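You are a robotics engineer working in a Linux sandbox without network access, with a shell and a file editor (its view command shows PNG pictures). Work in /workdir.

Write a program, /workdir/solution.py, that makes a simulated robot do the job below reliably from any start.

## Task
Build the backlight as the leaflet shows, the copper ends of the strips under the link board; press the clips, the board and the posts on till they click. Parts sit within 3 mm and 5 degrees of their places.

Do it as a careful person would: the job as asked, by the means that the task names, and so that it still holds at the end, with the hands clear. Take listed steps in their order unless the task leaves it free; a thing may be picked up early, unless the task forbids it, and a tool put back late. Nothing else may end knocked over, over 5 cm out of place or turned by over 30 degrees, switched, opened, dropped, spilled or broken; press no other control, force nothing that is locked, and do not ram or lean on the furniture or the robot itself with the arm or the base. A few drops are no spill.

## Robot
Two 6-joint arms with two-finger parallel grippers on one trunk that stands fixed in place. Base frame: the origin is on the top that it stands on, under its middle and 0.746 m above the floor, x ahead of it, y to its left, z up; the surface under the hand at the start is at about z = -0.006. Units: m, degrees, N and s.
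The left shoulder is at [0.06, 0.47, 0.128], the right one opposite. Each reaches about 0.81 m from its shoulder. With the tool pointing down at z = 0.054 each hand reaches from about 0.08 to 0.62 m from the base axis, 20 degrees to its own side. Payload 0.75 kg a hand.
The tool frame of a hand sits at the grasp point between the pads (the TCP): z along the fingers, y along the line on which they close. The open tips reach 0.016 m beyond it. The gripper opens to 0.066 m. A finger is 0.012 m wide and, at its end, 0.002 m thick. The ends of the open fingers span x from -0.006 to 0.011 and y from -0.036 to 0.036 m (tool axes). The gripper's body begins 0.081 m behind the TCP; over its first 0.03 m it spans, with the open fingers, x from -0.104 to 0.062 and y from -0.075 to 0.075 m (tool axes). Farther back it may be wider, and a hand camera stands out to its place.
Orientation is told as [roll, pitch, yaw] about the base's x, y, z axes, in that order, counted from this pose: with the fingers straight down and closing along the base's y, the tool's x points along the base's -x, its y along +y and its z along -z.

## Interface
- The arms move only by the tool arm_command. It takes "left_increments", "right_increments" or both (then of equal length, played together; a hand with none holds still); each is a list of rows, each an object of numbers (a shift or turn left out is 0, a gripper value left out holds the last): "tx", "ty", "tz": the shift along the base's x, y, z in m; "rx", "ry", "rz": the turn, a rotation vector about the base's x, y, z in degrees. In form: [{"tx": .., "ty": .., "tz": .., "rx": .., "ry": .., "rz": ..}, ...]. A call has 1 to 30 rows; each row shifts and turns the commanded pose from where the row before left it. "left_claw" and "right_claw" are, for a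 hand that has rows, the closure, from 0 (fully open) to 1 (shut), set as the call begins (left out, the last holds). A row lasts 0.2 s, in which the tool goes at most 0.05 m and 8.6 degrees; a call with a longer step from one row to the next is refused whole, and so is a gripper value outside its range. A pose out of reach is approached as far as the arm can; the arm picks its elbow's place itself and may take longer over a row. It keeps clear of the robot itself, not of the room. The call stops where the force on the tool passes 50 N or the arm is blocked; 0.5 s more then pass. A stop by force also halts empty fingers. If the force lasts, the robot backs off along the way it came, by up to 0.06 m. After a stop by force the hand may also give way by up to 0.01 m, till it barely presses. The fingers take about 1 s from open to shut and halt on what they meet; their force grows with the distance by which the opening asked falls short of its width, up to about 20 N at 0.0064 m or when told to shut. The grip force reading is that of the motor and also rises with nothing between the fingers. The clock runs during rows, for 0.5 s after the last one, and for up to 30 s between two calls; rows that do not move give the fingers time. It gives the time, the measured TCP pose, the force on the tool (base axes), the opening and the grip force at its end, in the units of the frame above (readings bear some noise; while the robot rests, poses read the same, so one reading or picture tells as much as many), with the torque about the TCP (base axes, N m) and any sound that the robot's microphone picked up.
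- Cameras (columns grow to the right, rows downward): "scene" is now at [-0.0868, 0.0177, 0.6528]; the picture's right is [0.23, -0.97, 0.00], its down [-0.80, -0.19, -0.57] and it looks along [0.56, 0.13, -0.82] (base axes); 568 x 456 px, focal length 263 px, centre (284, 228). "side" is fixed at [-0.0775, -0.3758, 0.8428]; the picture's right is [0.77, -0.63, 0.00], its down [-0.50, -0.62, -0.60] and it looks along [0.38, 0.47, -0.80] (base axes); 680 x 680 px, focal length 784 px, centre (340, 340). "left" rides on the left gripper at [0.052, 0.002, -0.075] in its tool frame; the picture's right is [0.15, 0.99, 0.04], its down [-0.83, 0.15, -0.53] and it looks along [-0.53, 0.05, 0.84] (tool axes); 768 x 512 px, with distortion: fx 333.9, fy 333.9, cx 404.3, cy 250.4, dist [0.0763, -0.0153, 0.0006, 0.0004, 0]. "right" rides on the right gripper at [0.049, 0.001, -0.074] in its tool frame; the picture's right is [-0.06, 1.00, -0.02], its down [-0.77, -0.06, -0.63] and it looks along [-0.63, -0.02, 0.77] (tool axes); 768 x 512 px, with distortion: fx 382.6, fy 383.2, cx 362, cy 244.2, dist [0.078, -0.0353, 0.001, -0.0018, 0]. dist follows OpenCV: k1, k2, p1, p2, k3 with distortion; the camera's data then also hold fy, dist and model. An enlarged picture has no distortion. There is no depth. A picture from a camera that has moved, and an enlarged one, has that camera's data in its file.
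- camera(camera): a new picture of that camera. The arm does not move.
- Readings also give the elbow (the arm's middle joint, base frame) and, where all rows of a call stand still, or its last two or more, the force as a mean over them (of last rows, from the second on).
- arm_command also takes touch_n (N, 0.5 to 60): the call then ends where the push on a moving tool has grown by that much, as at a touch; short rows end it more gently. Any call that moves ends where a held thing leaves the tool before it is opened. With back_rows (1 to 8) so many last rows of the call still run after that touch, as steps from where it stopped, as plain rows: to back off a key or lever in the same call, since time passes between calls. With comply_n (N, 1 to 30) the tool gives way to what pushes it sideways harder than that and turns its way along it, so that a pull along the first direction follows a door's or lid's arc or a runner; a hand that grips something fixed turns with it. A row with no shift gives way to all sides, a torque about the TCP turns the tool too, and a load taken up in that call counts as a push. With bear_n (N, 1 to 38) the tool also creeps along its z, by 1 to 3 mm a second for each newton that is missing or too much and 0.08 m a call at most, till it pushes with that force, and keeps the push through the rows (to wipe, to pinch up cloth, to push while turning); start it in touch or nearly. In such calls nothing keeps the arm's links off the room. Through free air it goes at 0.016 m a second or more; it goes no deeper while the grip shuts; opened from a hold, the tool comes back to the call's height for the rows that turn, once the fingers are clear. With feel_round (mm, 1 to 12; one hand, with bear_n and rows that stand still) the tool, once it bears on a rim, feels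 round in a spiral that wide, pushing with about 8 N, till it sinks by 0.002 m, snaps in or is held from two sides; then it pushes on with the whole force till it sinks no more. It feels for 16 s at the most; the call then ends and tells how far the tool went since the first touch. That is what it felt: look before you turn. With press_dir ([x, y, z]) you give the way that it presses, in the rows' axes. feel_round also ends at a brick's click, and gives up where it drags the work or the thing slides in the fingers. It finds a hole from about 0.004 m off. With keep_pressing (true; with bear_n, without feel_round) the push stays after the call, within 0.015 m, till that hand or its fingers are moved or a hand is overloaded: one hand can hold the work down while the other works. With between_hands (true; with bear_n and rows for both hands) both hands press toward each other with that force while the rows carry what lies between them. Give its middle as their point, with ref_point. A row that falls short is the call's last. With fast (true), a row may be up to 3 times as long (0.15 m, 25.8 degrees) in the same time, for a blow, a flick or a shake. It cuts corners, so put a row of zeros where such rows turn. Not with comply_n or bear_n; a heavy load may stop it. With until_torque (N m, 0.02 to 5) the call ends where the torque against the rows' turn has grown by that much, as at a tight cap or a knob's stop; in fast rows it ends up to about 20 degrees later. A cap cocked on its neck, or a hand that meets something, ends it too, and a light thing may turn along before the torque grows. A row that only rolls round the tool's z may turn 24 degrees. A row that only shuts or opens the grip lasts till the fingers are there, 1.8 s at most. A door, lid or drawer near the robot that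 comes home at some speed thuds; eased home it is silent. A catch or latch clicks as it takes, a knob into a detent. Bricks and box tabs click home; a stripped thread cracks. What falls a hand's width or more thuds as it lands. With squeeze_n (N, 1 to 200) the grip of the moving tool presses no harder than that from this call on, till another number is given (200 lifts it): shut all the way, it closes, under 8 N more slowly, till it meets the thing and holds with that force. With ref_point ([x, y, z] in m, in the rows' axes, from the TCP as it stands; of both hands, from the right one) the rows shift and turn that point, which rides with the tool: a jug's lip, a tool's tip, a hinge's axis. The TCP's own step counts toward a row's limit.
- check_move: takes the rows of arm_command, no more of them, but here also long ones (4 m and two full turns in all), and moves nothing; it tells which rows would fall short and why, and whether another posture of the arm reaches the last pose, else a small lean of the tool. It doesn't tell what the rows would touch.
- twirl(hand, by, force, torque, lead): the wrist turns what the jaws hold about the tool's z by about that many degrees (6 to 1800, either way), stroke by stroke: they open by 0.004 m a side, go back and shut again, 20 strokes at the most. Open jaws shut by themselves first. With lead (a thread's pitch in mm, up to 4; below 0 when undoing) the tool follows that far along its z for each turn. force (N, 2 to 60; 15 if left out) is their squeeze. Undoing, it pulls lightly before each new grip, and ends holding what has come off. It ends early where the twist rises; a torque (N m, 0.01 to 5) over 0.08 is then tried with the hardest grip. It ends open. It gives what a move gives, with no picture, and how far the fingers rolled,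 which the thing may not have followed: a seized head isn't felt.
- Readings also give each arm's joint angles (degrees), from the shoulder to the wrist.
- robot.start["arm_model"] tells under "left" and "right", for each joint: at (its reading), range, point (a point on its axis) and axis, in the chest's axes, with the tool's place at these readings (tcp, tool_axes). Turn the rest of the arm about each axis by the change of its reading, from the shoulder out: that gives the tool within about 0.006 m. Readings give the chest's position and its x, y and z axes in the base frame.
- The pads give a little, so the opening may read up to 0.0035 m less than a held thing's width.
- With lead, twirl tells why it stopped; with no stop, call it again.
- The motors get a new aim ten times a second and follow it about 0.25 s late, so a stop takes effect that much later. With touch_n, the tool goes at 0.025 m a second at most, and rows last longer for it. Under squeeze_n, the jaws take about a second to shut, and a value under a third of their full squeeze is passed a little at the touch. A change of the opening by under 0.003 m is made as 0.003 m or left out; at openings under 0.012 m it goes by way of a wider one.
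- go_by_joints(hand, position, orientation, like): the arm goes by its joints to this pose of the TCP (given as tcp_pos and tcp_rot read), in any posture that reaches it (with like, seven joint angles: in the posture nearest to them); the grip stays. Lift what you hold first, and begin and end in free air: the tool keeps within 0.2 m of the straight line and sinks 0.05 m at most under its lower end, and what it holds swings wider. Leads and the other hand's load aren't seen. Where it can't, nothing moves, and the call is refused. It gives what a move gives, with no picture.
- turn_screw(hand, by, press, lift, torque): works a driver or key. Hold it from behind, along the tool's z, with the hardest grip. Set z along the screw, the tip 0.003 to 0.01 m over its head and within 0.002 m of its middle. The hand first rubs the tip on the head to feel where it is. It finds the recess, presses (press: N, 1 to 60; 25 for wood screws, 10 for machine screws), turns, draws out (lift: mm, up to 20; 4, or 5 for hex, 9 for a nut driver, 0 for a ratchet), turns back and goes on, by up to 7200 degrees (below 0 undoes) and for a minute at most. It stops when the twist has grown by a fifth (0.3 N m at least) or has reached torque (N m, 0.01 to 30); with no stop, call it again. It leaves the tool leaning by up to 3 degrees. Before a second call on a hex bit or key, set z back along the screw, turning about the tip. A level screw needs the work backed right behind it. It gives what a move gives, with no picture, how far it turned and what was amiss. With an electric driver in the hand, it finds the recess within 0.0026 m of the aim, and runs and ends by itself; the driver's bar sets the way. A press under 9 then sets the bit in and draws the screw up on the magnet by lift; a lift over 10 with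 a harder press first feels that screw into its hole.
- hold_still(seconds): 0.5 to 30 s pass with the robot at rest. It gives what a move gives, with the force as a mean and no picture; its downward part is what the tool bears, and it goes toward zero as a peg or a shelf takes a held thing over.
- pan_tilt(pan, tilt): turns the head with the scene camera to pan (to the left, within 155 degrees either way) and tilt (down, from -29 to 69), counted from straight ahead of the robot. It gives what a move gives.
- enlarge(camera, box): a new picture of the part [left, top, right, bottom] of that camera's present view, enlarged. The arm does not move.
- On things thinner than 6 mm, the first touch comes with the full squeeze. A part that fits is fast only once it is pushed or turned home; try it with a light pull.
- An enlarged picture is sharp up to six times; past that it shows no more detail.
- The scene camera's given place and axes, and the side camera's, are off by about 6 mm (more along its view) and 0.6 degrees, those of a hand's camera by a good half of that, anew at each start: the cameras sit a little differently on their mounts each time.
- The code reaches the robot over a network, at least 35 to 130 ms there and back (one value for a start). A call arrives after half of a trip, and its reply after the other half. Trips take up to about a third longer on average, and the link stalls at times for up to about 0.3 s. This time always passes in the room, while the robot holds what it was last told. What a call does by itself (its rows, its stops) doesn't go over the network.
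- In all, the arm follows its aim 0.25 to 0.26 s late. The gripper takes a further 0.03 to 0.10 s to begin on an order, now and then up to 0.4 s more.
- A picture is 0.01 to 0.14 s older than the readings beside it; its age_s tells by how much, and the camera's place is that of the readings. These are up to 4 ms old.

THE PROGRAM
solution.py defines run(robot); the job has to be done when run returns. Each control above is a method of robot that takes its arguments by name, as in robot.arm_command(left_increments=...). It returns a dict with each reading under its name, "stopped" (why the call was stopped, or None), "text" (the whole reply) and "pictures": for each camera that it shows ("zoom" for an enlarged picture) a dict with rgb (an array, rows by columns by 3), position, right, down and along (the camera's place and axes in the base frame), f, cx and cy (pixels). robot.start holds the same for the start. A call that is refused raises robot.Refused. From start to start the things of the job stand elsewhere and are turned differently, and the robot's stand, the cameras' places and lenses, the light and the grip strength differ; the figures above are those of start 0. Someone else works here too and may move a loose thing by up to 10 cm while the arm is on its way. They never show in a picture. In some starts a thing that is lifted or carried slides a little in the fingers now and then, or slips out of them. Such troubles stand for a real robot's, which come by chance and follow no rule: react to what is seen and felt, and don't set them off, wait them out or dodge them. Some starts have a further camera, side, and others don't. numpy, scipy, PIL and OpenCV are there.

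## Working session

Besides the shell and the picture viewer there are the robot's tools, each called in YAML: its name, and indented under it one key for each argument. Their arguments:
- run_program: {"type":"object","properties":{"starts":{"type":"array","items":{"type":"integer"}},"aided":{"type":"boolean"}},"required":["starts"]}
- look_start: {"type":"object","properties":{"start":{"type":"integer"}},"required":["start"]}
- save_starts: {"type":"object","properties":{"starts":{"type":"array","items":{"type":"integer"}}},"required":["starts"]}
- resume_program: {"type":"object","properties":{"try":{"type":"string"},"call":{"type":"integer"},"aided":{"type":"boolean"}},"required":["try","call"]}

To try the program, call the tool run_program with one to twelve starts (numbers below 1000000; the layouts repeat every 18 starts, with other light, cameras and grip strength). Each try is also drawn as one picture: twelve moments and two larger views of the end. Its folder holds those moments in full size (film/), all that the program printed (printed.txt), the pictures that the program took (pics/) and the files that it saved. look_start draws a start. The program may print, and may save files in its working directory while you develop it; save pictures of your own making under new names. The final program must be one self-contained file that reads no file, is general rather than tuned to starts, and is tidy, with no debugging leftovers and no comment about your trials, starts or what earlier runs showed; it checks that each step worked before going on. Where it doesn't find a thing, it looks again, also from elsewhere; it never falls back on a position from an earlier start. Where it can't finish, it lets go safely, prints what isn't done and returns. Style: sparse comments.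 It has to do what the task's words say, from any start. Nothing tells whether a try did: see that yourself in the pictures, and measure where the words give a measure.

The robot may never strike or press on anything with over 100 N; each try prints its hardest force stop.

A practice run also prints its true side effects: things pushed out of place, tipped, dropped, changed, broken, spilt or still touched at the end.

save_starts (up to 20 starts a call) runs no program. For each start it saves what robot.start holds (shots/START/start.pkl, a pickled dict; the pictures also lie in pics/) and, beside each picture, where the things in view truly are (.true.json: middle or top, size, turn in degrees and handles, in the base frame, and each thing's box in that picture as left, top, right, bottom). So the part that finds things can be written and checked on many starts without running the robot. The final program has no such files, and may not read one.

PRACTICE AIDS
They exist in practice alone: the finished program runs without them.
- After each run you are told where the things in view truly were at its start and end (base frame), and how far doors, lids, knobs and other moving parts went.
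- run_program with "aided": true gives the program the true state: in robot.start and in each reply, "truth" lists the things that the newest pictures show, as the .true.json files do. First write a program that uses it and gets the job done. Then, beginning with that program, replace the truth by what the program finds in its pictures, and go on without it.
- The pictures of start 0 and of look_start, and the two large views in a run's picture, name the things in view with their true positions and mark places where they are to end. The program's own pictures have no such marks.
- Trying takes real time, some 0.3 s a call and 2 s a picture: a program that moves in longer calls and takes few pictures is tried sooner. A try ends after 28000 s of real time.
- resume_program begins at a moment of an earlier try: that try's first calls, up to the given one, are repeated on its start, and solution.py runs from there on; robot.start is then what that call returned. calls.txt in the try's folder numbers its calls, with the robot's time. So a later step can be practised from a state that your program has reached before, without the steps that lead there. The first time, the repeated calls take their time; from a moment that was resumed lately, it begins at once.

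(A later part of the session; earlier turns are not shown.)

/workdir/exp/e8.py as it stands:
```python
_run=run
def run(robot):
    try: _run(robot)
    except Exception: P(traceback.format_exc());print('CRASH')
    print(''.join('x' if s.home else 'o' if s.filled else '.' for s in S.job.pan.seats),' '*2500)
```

View /workdir/v/a.png

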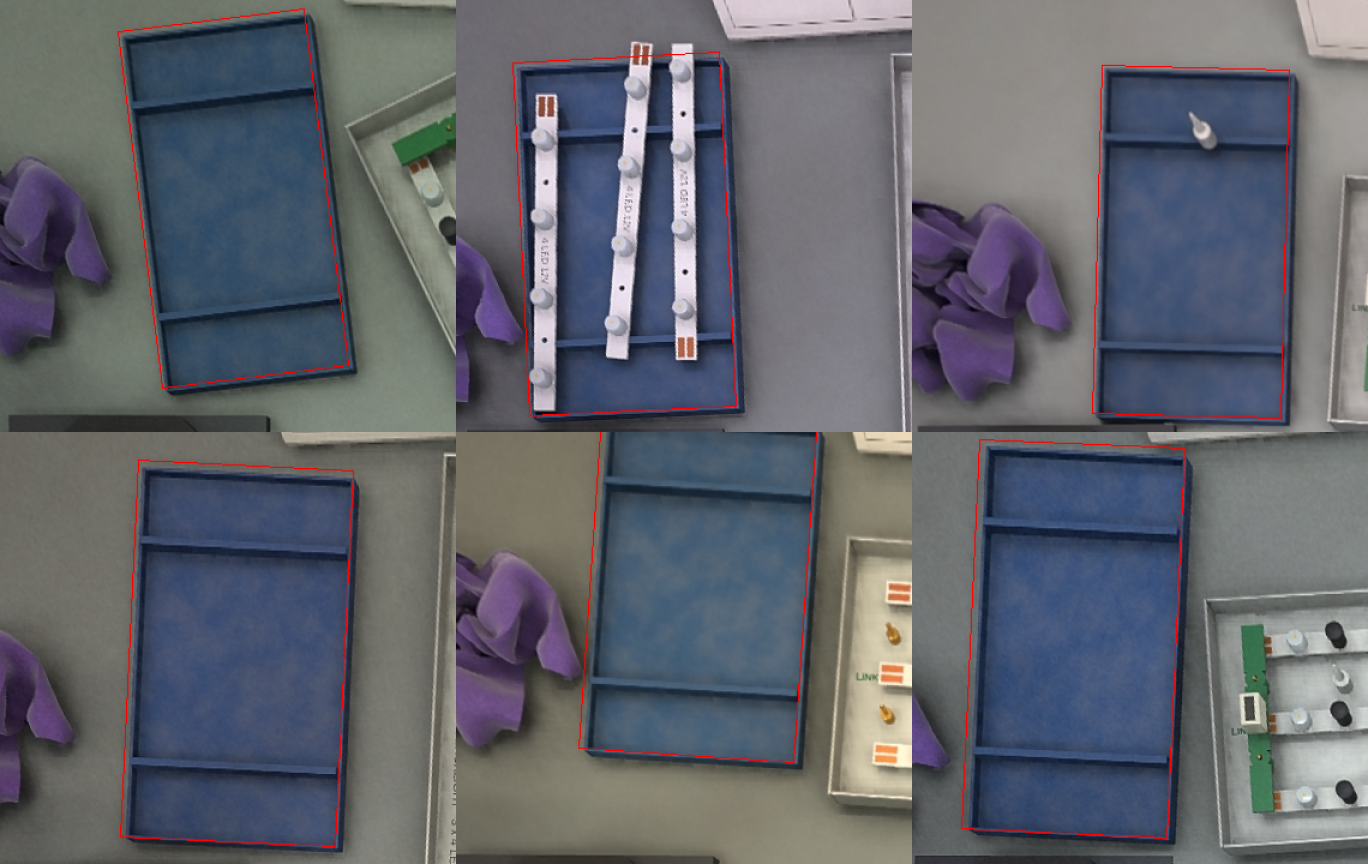

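```bash
cd /workdir && wc -l src/*.py exp/log.py exp/e8.py && cat ed.py build.py
```

```text
  118 src/a_geom.py
  229 src/b_vision.py
  207 src/c_parts.py
  203 src/d_arm.py
  196 src/e_bench.py
  160 src/f_plan.py
  420 src/g_job.py
   68 exp/log.py
    5 exp/e8.py
 1606 total
def sub(f,old,new,upto=None):
    import glob
    f=f if '/' in f or '.' in f else glob.glob('/workdir/src/%s_*.py'%f)[0]
    s=open(f).read();assert s.count(old)==1,(s.count(old),old);i=s.index(old);j=i+len(old) if upto is None else (len(s) if upto=='' else s.index(upto,i+1))
    open(f,'w').write(s[:i]+new+s[j:])
import sys,re,glob
# build.py [extra files]: concatenates src/*.py (+ extras) into solution.py
out=[]
for f in sorted(glob.glob('src/*.py'))+sys.argv[1:]:
    t=re.sub(r'^from [a-z]_\w+ import \*\n','',open(f).read(),flags=re.M)
    out.append(t.strip('\n')+'\n')
open('solution.py','w').write('\n\n'.join(out))
compile(open('solution.py').read(),'solution.py','exec')
```

```bash
cd /workdir && cat src/a_*.py src/b_*.py
```

```text
"""Builds the LED backlight: strips, clips, link board and posts, in the leaflet's order."""
import contextlib
import heapq
import itertools
from collections import namedtuple

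import cv2
import numpy as np
from scipy.ndimage import map_coordinates
from scipy.optimize import least_squares
from scipy.spatial import cKDTree
from scipy.spatial.transform import Rotation

MM = 0.001
DEG = np.pi / 180
UP = np.array([0.0, 0.0, 1.0])
DOWNWARD = np.diag([-1.0, 1.0, -1.0])
norm = np.linalg.norm


class Setback(Exception):
    """A step did not work and may be tried again."""


# ---------------------------------------------------------------- geometry

def vec(*values):
    return np.array(values, float)


def unit(v):
    return v / norm(v)


def wrap(angle):
    return (angle + np.pi) % (2 * np.pi) - np.pi


def heading(v):
    return np.arctan2(v[1], v[0])


def turn(*rotvec):
    return cv2.Rodrigues(np.array(rotvec, float))[0]


def rotvec(R):
    return Rotation.from_matrix(R[:3, :3]).as_rotvec()


def pose(p=(0, 0, 0), R=None):
    T = np.eye(4)
    T[:3, 3] = p
    if R is not None:
        T[:3, :3] = R[:3, :3]
    return T


def inv(T):
    return pose(-T[:3, :3].T @ T[:3, 3], T[:3, :3].T)


def apply(T, points):
    return np.asarray(points) @ T[:3, :3].T + T[:3, 3]


def nudged(T, step):
    """T shifted and turned about its own origin, both in the outer frame's axes."""
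    return pose(T[:3, 3] + step[:3], turn(*step[3:6]) @ T[:3, :3])


def offset(T, origin):
    return np.r_[T[:3, 3] - origin[:3, 3], rotvec(T[:3, :3] @ origin[:3, :3].T)]


def raised(T, height):
    return pose(T[:3, 3] + height * UP, T)


def lean(T):
    return np.arccos(np.clip(T[2, 2], -1, 1))


def attitude(yaw, pitch=0.0):
    """Tool axes; a positive pitch lifts the camera's side of the gripper."""
    return turn(0, 0, yaw) @ turn(0, pitch, 0) @ DOWNWARD


class Kinematics:
    """Waist, shoulder, elbow and a spherical wrist. The angles are geometric, the same for both arms."""

    def __init__(self, model, chest):
        point = np.array(model["point"]) + chest
        self.shoulder = point[1]
        self.upper = norm(point[3] - point[1])
        self.fore = norm(point[5] - point[3])
        self.hand = norm(np.array(model["tcp"]) + chest - point[5])
        self.bend_limit = model["range"][5][1] * DEG
        self.roll_limit = model["range"][6][1] * DEG

    def joints(self, q):
        waist = turn(0, 0, q[0])
        elbow = self.shoulder + waist @ turn(0, q[1], 0) @ vec(0, 0, self.upper)
        forearm = waist @ turn(0, q[1] + q[2], 0)
        return elbow, elbow + self.fore * forearm[:, 2], forearm

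    def forward(self, q):
        _, wrist, forearm = self.joints(q)
        R = forearm @ turn(0, 0, q[3]) @ turn(0, q[4], 0) @ turn(0, 0, q[5])
        return pose(wrist + self.hand * R[:, 2], R)

    def inverse(self, T):
        w = T[:3, 3] - self.hand * T[:3, 2] - self.shoulder
        elbow = np.arccos(np.clip((w @ w - self.upper ** 2 - self.fore ** 2) / (2 * self.upper * self.fore), -1, 1))
        shoulder = (np.arctan2(norm(w[:2]), w[2])
                    - np.arctan2(self.fore * np.sin(elbow), self.upper + self.fore * np.cos(elbow)))
        M = (turn(0, 0, heading(w)) @ turn(0, shoulder + elbow, 0)).T @ T[:3, :3]
        return vec(heading(w), shoulder, elbow, heading(M[:, 2]), lean(M), np.arctan2(M[2, 1], -M[2, 0]))
from a_geom import *
# ---------------------------------------------------------------- pictures

Look = namedtuple("Look", "solids channel least either_way covers", defaults=[False, ()])


class View:
    """An undistorted, white-balanced picture and its camera's pose."""

    def __init__(self, picture, T=None):
        self.f = picture["f"]
        self.centre = vec(picture["cx"], picture["cy"]) - 0.5
        axes = np.c_[picture["right"], picture["down"], picture["along"]]
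        self.T = pose(picture["position"], Rotation.from_matrix(axes).as_matrix()) if T is None else T
        self.size = vec(*picture["rgb"].shape[1::-1])
        log = np.log(cv2.GaussianBlur(picture["rgb"].astype(np.float32), (0, 0), 0.8) + 20)
        few = log[::4, ::4].reshape(-1, 3)
        few = few[(np.ptp(few, axis=1) < 0.35) & (few.mean(1) > np.log(100))]
        if len(few) > 50:
            log -= np.median(few - few.mean(1, keepdims=True), 0)
        r, g, b = cv2.split(log)
        self.light = (r + g + b) / 3
        self.white = np.minimum(np.minimum(r, g), b)
        self.black = -np.maximum(np.maximum(r, g), b)
        self.yellow = np.clip(np.minimum(r, g) - b - np.maximum(r - g - 0.3, 0), 0, 0.6)
        self.copper = np.clip(r - np.maximum(g, b) - 0.3 * np.maximum(g - b, 0), 0, 0.4)
        self.green = np.clip(g - np.maximum(r, b), 0, 0.3)
        self.blue = np.minimum(b - g, 2 * (g - r))
        self.dark = -np.minimum(self.light, np.log(130))
        self.hidden = np.zeros(r.shape, np.uint8)

    def project(self, points):
        c = apply(inv(self.T), points)
        return self.centre + self.f * c[..., :2] / np.maximum(c[..., 2:], 5 * MM)

    def on_level(self, pixels, z):
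        xy = (np.asarray(pixels) - self.centre) / self.f
        ray = np.concatenate([xy, np.ones_like(xy[..., :1])], -1) @ self.T[:3, :3].T
        return self.T[:3, 3] + ray * (z - self.T[2, 3]) / ray[..., 2:]

    def resolution(self, point):
        """Pixels per metre at a point."""
        return self.f / np.maximum(apply(inv(self.T), point)[..., 2], 30 * MM)

    def shows(self, pixels, margin=3):
        inside = np.all((pixels >= margin) & (pixels <= self.size - 1 - margin), -1)
        return inside & (sample(self.hidden, pixels) == 0)

    def slopes(self, look, blur):
        """Per pixel: the edge's direction, shorter where the edge is faint, and whether the pixel is shown."""
        image = cv2.GaussianBlur(getattr(self, look.channel), (0, 0), max(blur, 0.3))
        gx, gy = cv2.Sobel(image, -1, 1, 0), cv2.Sobel(image, -1, 0, 1)
        shown = np.pad(np.float32(self.hidden == 0)[1:-1, 1:-1], 1)
        gain = shown / np.sqrt(gx ** 2 + gy ** 2 + (3 * look.least / np.hypot(blur, 1.0)) ** 2)
        return np.dstack([gx * gain, gy * gain, shown]).astype(np.float32)

    def hulls(self, T, solids):
        """For each convex solid in view, the corners of its outline and their pixels."""
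        for solid in solids:
            solid = solid[apply(inv(self.T) @ T, solid)[:, 2] > 15 * MM]
            if len(solid) >= 3:
                uv = self.project(apply(T, solid))
                order = cv2.convexHull(uv.astype(np.float32), returnPoints=False)[:, 0]
                yield solid[order], uv[order]

    def mask(self, T, solids, grow=0):
        image = np.zeros_like(self.hidden)
        for _, uv in self.hulls(T, solids):
            cv2.fillConvexPoly(image, np.round(uv * 8).astype(np.int32), 255, shift=3)
        return (cv2.dilate if grow > 0 else cv2.erode)(image, disc(2 * abs(grow) + 1))

    def hide(self, T, solids, grow=2):
        self.hidden |= self.mask(T, solids, grow)


def disc(size):
    return cv2.getStructuringElement(cv2.MORPH_ELLIPSE, (int(size) | 1,) * 2)


def opened(image, size):
    return cv2.morphologyEx(image.astype(np.float32), cv2.MORPH_OPEN, disc(size))


def sample(image, pixels):
    return map_coordinates(image, [pixels[..., 1], pixels[..., 0]], order=1, mode="nearest")


def spots(image, threshold, smallest=3):
    """Middles and areas of the patches that exceed a threshold."""
    count, labels, stats, _ = cv2.connectedComponentsWithStats((image > threshold).astype(np.uint8))
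    rows, cols = np.nonzero(labels)
    owner, weight = labels[rows, cols], image[rows, cols] - 0.5 * threshold
    sums = np.array([np.bincount(owner, weight * k, count)[1:] for k in (cols, rows, 1)]).T
    big = stats[1:, 4] >= smallest
    return sums[big, :2] / sums[big, 2:], stats[1:, 4][big]


def outline(view, T, look, spacing=3.0, only_shown=True):
    """Visible points (in the thing's frame) on the outline of a union of solids, and their normals in the picture."""
    points, normals, owners, sides = [np.zeros((0, 3))], [np.zeros((0, 2))], [np.zeros(0)], []
    for corners, uv in view.hulls(T, look.solids):
        side = np.roll(uv, -1, 0) - uv
        length = norm(side, axis=1) + 1e-9
        normal = np.c_[side[:, 1], -side[:, 0]] / length[:, None]
        run = np.r_[0, np.cumsum(length)]
        s = np.linspace(0, run[-1], int(np.clip(run[-1] / spacing, 10, 300)), endpoint=False)
        k = np.searchsorted(run, s, "right") - 1
        points.append(corners[k] + ((s - run[k]) / length[k])[:, None] * (np.roll(corners, -1, 0) - corners)[k])
        normals.append(normal[k])
        owners.append(np.full(len(s), len(sides)))
        sides.append((normal, (normal * uv).sum(1)))
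    points, normals, owners = np.vstack(points), np.vstack(normals), np.concatenate(owners)
    uv = view.project(apply(T, points))
    keep = view.shows(uv) | (not only_shown)
    for i, (normal, level) in enumerate(sides):
        keep &= (owners == i) | ((uv @ normal.T - level).max(1) > 0.5)
    ray = apply(inv(T), view.T[:3, 3]) - points + 1e-12
    for cover in look.covers:
        cuts = (np.stack([cover.min(0) + 0.1 * MM, cover.max(0) - 0.1 * MM])[:, None] - points) / ray
        keep &= np.maximum(cuts.min(0).max(1), 0) > cuts.max(0).min(1)
    return points[keep], normals[keep]


def find_edges(image, uv, normals, reach, either_way):
    """Along each normal: where the image drops most steeply, and by how much."""
    steps = np.arange(-reach - 2, reach + 3.0)
    profile = sample(image, uv[:, None] + steps[:, None] * normals[:, None])
    drop, steep = (level[:, :-2] - level[:, 2:] for level in (profile, np.sinh(profile)))
    if either_way:
        drop, steep = np.abs(drop), np.abs(steep)
    rows, k = np.arange(len(uv)), 1 + np.argmax(steep[:, 1:-1] * (1 - 0.5 * np.abs(steps[2:-2]) / reach), 1)
    before, peak, after = (steep[rows, k + i] for i in (-1, 0, 1))
    shift = np.clip(0.5 * (after - before) / np.maximum(2 * peak - before - after, 1e-6), -1, 1)
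    return steps[k + 1] + shift, drop[rows, k]


def fit_outline(view, T, looks, freedom, reaches, expected=None):
    """Moves T till its outlines lie on edges. Gives the pose and the share of the outline that was found."""
    expected = T if expected is None else expected
    share = 0.0
    for reach in reaches:
        found, total = [], 0
        for look in looks:
            points, normals = outline(view, T, look)
            uv = view.project(apply(T, points))
            distance, drop = find_edges(getattr(view, look.channel), uv, normals, reach, look.either_way)
            good = (drop > look.least) & view.shows(uv + distance[:, None] * normals)
            found.append(np.c_[points, normals, distance][good])
            total += len(points)
        found = np.vstack(found)
        if len(found) < 8:
            return T, 0.0
        points, normals, distance = found[:, :3], found[:, 3:5], found[:, 5]
        uv = view.project(apply(T, points))
        J = np.array([((view.project(apply(nudged(T, 1e-5 * d), points)) - uv) * normals).sum(1) / 1e-5
                      for d in np.eye(6)]).T
        step = np.zeros(6)
        for spread in (reach, 0.4 * reach, 0.2 * reach):
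            weight = 1 / (1 + ((distance - J @ step) / spread) ** 2) / (0.5 * reach) ** 2
            step = np.linalg.solve(J.T @ (J * weight[:, None]) + np.diag(freedom ** -2),
                                   J.T @ (weight * distance) - offset(T, expected) / freedom ** 2)
        T = nudged(T, step)
        share = np.sum(np.abs(distance - J @ step) < 1.5) / total
    return T, share


def search(view, looks, poses, radius):
    """Slides each pose over its level and gives (score, pose) where its outline suits the picture best, best first."""
    detail = view.resolution(poses[0][:3, 3])
    step = max(1.0 * MM, 1.0 / detail)
    grid = np.arange(-int(radius / step), int(radius / step) + 1) * step
    shifts = np.array([(x, y, 0) for x in grid for y in grid if np.hypot(x, y) <= radius])
    slopes = [view.slopes(look, 0.5 * MM * detail) for look in looks]
    results = []
    for T in poses:
        total, count = np.zeros(len(shifts)), np.full(len(shifts), 4.0)
        for look, slope in zip(looks, slopes):
            points, normals = outline(view, T, look, 2 * step * detail, only_shown=False)
            c = np.float32(apply(inv(view.T) @ T, points)) + np.float32(shifts @ view.T[:3, :3])[:, None]
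            u, v = (np.clip(view.centre[i] + 0.5 + view.f * c[..., i] / c[..., 2], 0, view.size[i] - 1).astype(int)
                    for i in (0, 1))
            gx, gy, shown = np.moveaxis(slope[v, u], -1, 0)
            across, along = -gx * normals[:, 0] - gy * normals[:, 1], gx * normals[:, 1] - gy * normals[:, 0]
            total += (across * (across if look.either_way else np.abs(across)) - along ** 2).sum(1)
            count += (0.3 + 0.7 * shown).sum(1)
        best = np.argmax(total / count)
        results.append((total[best] / count[best], pose(T[:3, 3] + shifts[best], T)))
    return sorted(results, key=lambda result: -result[0])


def constellation(view, T, marks, pixels, spin):
    """The pose, turned by up to `spin` from T, at which most of the marks lie on the pixels."""
    world = apply(T, marks)
    seen, known = (p[:, 0] + 1j * p[:, 1] for p in (view.on_level(pixels, world[:, 2].mean()), world))
    i, j = np.nonzero(np.triu(np.abs(np.abs(known[:, None] - known) - 0.11) < 0.055))
    k, m = np.nonzero(np.abs(np.abs(seen[:, None] - seen) - 0.11) < 0.07)
    ratio = (seen[m] - seen[k]) / (known[j] - known[i])[:, None]
    a, b = np.nonzero((np.abs(np.abs(ratio) - 1) < 0.14) & (np.abs(np.angle(ratio)) <= spin))
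    if not len(a):
        return T
    ratio, shift = ratio[a, b], seen[k[b]] - ratio[a, b] * known[i[a]]
    moved = ratio[:, None] * known + shift[:, None]
    gaps = cKDTree(np.c_[seen.real, seen.imag]).query(np.stack([moved.real, moved.imag], -1))[0]
    best = np.argmax(np.exp(-(gaps / (6 * MM)) ** 2).sum(1) - 5 * np.abs(moved - known).mean(1))
    size, camera = np.abs(ratio[best]), view.T[:3, 3]
    origin = ratio[best] * complex(*T[:2, 3]) + shift[best]
    origin = vec(origin.real, origin.imag, world[:, 2].mean() - size * marks[:, 2].mean())
    return pose(camera + (origin - camera) / size, turn(0, 0, np.angle(ratio[best])) @ T[:3, :3])


def freedom(x, y, z, roll, pitch, yaw):
    return np.r_[vec(x, y, z) * MM, vec(roll, pitch, yaw) * DEG]


def fit_marks(view, T, marks, pixels, slack, gates):
    """Moves T till its marks lie on the nearest of the pixels. Gives the pose and which marks were found."""
    step, found = np.zeros(6), np.zeros(len(marks), bool)
    for gate in gates if len(pixels) else ():
        world = apply(nudged(T, step), marks)
        gaps = norm(view.project(world)[:, None] - pixels, axis=2)
        nearest = gaps.argmin(1)
        found = (gaps.min(1) < gate * view.resolution(world)) & (gaps.argmin(0)[nearest] == np.arange(len(marks)))

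        def misfit(x):
            error = view.project(apply(nudged(T, x), marks[found])) - pixels[nearest[found]]
            return np.r_[(error / (1 + (error / 1.5) ** 2) ** 0.25).ravel() / 0.7, x / slack]

        step = least_squares(misfit, step, x_scale=slack, max_nfev=15).x
    return nudged(T, step), found
```

```bash
cd /workdir && cat src/c_*.py
```

```text
from b_vision import *
# ---------------------------------------------------------------- shapes (mm, at nominal size)

def lathe(profile, x=0.0, y=0.0, sides=32):
    angles = np.arange(sides) * 2 * np.pi / sides
    return np.array([(x + r * np.cos(a), y + r * np.sin(a), z) for r, z in profile for a in angles]) * MM


def block(xs, ys, zs):
    return np.array(list(itertools.product(xs, ys, zs)), float) * MM


def lattice(solid, spacing):
    """Points throughout a solid's bounding box."""
    ticks = [np.linspace(a, b, 1 + int(np.ceil((b - a) / (spacing * MM)))) for a, b in zip(solid.min(0), solid.max(0))]
    return np.stack(np.meshgrid(*ticks), -1).reshape(-1, 3)


def fence(corners, height):
    """Points along a closed polygon."""
    return np.vstack([np.linspace(np.r_[a[:2], height], np.r_[b[:2], height], 2 + int(norm(b - a) / (5 * MM)))
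                      for a, b in zip(corners, np.roll(corners, 1, 0))])


def fingers(opening, *heights):
    """Both fingers between two heights over their tips, in the tool's frame."""
    return [np.vstack([block((-2 - 0.36 * h, 8 + 0.196 * h), side * (opening / MM / 2 + vec(0.1 * h, 1.55 + 0.45 * h)),
                             [16 - h]) for h in heights]) for side in (1, -1)]


def gripper(opening):
    """As much of it as the hand's own camera sees."""
    roots = [block((-20, 19.5), side * (opening / MM / 2 + vec(8, 62)), (-39, -70)) for side in (1, -1)]
    return fingers(opening, 0, 55, 80) + roots


PINCH = vec(3, 0, 13) * MM
RIBS = (-66, 0, 66)
RIB_PINS = (-60, 80)
POST_PINS = ((-60, 33), (-20, -33), (20, 33), (60, -33), (100, 33))
STUDS = ((-130, -33), (-130, 33))
LENSES = (-95, -25, 45, 115)
UPRIGHT, LYING, INVERTED = 0, 1, 2


def posture(T):
    return int(round(lean(T) / (90 * DEG)))


class Kind:
    """A sort of part. Its frame lies under its middle, z up as fitted. It is pinched at `handle`, along its y;
    `stroke` is the way from the top of its pins to its seat, `crown` the fingertips' gap and height for pressing."""

    def __init__(self, name, scale, looks, handle, width, stroke, crown):
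        self.name, self.round = name, name in ("clip", "post")
        self.looks = [look._replace(solids=[s * scale for s in look.solids], covers=[s * scale for s in look.covers])
                      for look in looks]
        self.silhouette = self.looks[:1] if self.round else self.looks
        self.solids = [solid for look in self.silhouette for solid in look.solids]
        self.corners = np.vstack([solid[::4] if len(solid) > 8 else lattice(solid, 9) for solid in self.solids])
        self.handle, self.width, self.stroke, self.crown = (np.multiply(size, MM * scale)
                                                            for size in (handle, width, stroke, crown))

    def resting(self, R, point, level):
        """The pose with these axes that has the handle over a point and touches a level."""
        return pose(np.r_[point[:2] - (R @ self.handle)[:2], level - (self.corners @ R[2]).min()], R)

    def spun(self, T, angle):
        """T turned about the vertical through the handle."""
        middle = apply(T, self.handle)
        return pose(middle, turn(0, 0, angle)) @ pose(-middle) @ T

    def colour(self, view):
        """Where a picture is as black as a clip or as pale as a post."""
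        tint = -view.white - view.black
        if self.name == "clip":
            return np.float32((view.black > -np.log(115)) & (tint < 0.33))
        return np.float32((view.white > np.log(115)) & (tint < 0.2))

    def is_at(self, view, T, score):
        if not self.round:
            return score > 0.35
        inside = (view.mask(T, self.solids, -1) > 0) & (view.hidden == 0)
        return score > 0.5 and inside.any() and self.colour(view)[inside].mean() > 0.7

    def attitudes(self, yaws):
        """The ways it can rest: upright, on a side, upside down."""
        if self.name == "strip":
            return [turn(0, 0, yaw) for yaw in yaws]
        if self.round:
            return [np.eye(3)] + [turn(0, 0, yaw) @ turn(0, np.pi / 2, 0) for yaw in yaws]
        return [turn(0, 0, yaw) @ turn(0, tip * DEG, 0) for tip in (0, 94, -94, 180) for yaw in yaws]


def make_kinds(scale):
    bar = block((-138, 142), (-9, 9), (0, 2))
    lenses = [lathe([(8, 2), (8, 6), (6, 9), (1.4, 10.4)], x) for x in LENSES]
    strip = [Look([bar] + lenses, "white", 0.06, True),
             Look([block((-135.4, -118.3), (y - 2.7, y + 2.7), [2]) for y in (-4, 4)], "copper", 0.08, covers=lenses),
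             Look([lathe([(2.45, 2)], x) for x in RIB_PINS], "black", 0.1, covers=lenses),
             Look([lathe([(1.4, 10.4)], x) for x in LENSES], "yellow", 0.1)]
    clip = [Look([lathe([(6.4, 0), (6.4, 10.7)]), lathe([(7.5, 10.7), (7.5, 14.3), (6.9, 14.8)])], "black", 0.08)]
    cone = lathe([(4.3, 11.4), (1.2, 28)])
    post = [Look(solids, "white", 0.04, True) for solids in (
        [lathe([(7, 0), (7, 11.4)]), cone], [lathe([(6.9, 11.4)]), cone], [cone], [lathe([(1.2, 28)])])]
    plate = block((-9, 9), (-78, 78), (7.4, 9))
    connector = block((-7.8, 7.8), (-13, 13), (9, 23))
    contacts = [block((-5, 5), (y - 8, y + 8), (1, 7.4)) for y in RIBS]
    board = [Look([plate] + [lathe([(8.2, 0), (8.2, 9)], 0, y) for _, y in STUDS], "green", 0.05,
                  covers=[connector] + contacts),
             Look([connector] + contacts, "white", 0.08, covers=[plate]),
             Look([block((-4, 4), (-10, 10), [23])] + [lathe([(2.25, 9)], 0, y) for _, y in STUDS], "black", 0.1,
                  covers=[connector, plate])]
    return [Kind("strip", scale, strip, handle=(10, 0, 0), width=18, stroke=9, crown=(0, 0)),
            Kind("clip", scale, clip, handle=(0, 0, 8), width=15, stroke=7, crown=(0, 14.8)),
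            Kind("board", scale, board, handle=(0, 0, 16), width=26, stroke=10.6, crown=(28, 9)),
            Kind("post", scale, post, handle=(0, 0, 7), width=14, stroke=7, crown=(8.6, 11.4))]


def pin(x, y, foot, top):
    return lathe([(1.7, foot), (1.7, top - 1.15), (1.2, top)], x, y, 16)


class Seat:
    """Where a part belongs in the pan, the pins that it covers, and the marks that show before and after."""

    def __init__(self, kind, scale, place, pins, before, after=()):
        self.kind, self.T = kind, pose(vec(*place) * MM * scale)
        self.filled = self.home = False
        self.failures = 0
        self.pins = [solid * scale for solid in pins]
        self.before, self.after = (np.reshape(marks, (-1, 3)) * MM * scale for marks in (before, after))


class Pan:
    """Its frame lies on the middle of its floor, with the link end at -x."""

    def __init__(self, scale, T):
        self.scale, self.T = scale, T
        self.floor = 7 * MM * scale
        self.shell = block((-170, 170), (-105, 105), (-7, 19)) * scale
        self.kinds = strip, clip, board, post = make_kinds(scale)
        studs = [solid for x, y in STUDS for solid in (lathe([(4.5, 0), (4.5, 7.6)], x, y), pin(x, y, 7.6, 18.2))]
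        self.seats = (
            [Seat(strip, scale, (0, y, 6), [], (), [(x, y, 16.5) for x in LENSES]) for y in RIBS]
            + [Seat(clip, scale, (x, y, 8), [pin(x, y, 6, 15)], (x, y, 11), (x, y, 16)) for x in RIB_PINS for y in RIBS]
            + [Seat(board, scale, (-130, 0, 7.6), studs, [(x, y, 5.5) for x, y in STUDS])]
            + [Seat(post, scale, (x, y, 0), [pin(x, y, 0, 7)], (x, y, 3.5)) for x, y in POST_PINS])

    def open_seats(self, kind):
        return [seat for seat in self.seats if seat.kind is kind and not seat.filled]

    def wanting(self, kind):
        return [seat for seat in self.seats if seat.kind is kind and not seat.home]

    @property
    def marks(self):
        return np.vstack([seat.after if seat.filled else seat.before for seat in self.seats])

    def pins(self, *seats):
        """The look of these seats' pins, as far as they stand out of the strips."""
        strips = [seat.T[1, 3] for seat in self.seats[:3] if seat.filled]
        return Look([np.maximum(solid, (-1, -1, seat.T[2, 3] * (solid[0, 1] in strips)))
                     for seat in seats for solid in seat.pins], "yellow", 0.1)

    def guides(self, seat):
        """The seats of the pins that a part goes onto; a strip shares them with its clips."""
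        return [seat] if seat.pins else [other for other in self.seats[3:9] if other.T[1, 3] == seat.T[1, 3]]

    def is_bare(self, view, T, seat):
        """Whether nothing but the hand hides the seat's pins."""
        inside = (view.mask(T, self.pins(seat).solids) > 0) & (view.hidden == 0)
        return not inside.any() or (view.yellow[inside] > 0.15).mean() > 0.45

    @property
    def looks(self):
        fitted = [seat.kind.looks[-1]._replace(solids=[apply(seat.T, solid) for solid in seat.kind.looks[-1].solids])
                  for seat in self.seats if seat.filled and len(seat.after)]
        return [self.pins(*(seat for seat in self.seats if not seat.filled))] + fitted

    def landmarks(self, view):
        """Pixels of what may be pins, lens dots and clips."""
        gold, area = spots(view.yellow, 0.22)
        size = area / view.resolution(view.on_level(gold, self.T[2, 3])) ** 2 / MM ** 2
        gold = gold[(size > 2.5) & (size < 250)]
        dark, area = spots(opened(view.black > -np.log(95), 3), 0.5)
        size = area / view.resolution(view.on_level(dark, self.T[2, 3] + 15 * MM)) ** 2 / MM ** 2
        pixels = np.vstack([gold, dark[(size > 130) & (size < 480)]])
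        return pixels[view.shows(pixels, 6)]

    def locate(self, view, spin, slack):
        """The pan's pose as this view has it, or None."""
        pixels = self.landmarks(view)
        T = constellation(view, self.T, self.marks, pixels, spin)
        T, found = fit_marks(view, T, self.marks, pixels, slack, vec(9, 6, 3, 2) * MM)
        return fit_outline(view, T, self.looks, slack, (3, 3, 2, 2))[0] if found.sum() >= 6 else None

    def confirm(self, view, expected, slack, least):
        """The pan's pose from a close view that shows only a few marks."""
        T, found = fit_marks(view, expected, self.marks, self.landmarks(view), slack, vec(9, 6, 3, 2) * MM)
        shown = view.shows(view.project(apply(T, self.marks)), 12).sum()
        if found.sum() < max(min(least, shown), 0.55 * (shown - 1)):
            raise Setback("the pan is not where it was")
        return fit_outline(view, T, self.looks, slack, (4, 3, 2, 2), expected)[0]

    def move(self, T, level):
        self.T = pose((*T[:2, 3], level), turn(0, 0, heading(T[:, 0])))
```

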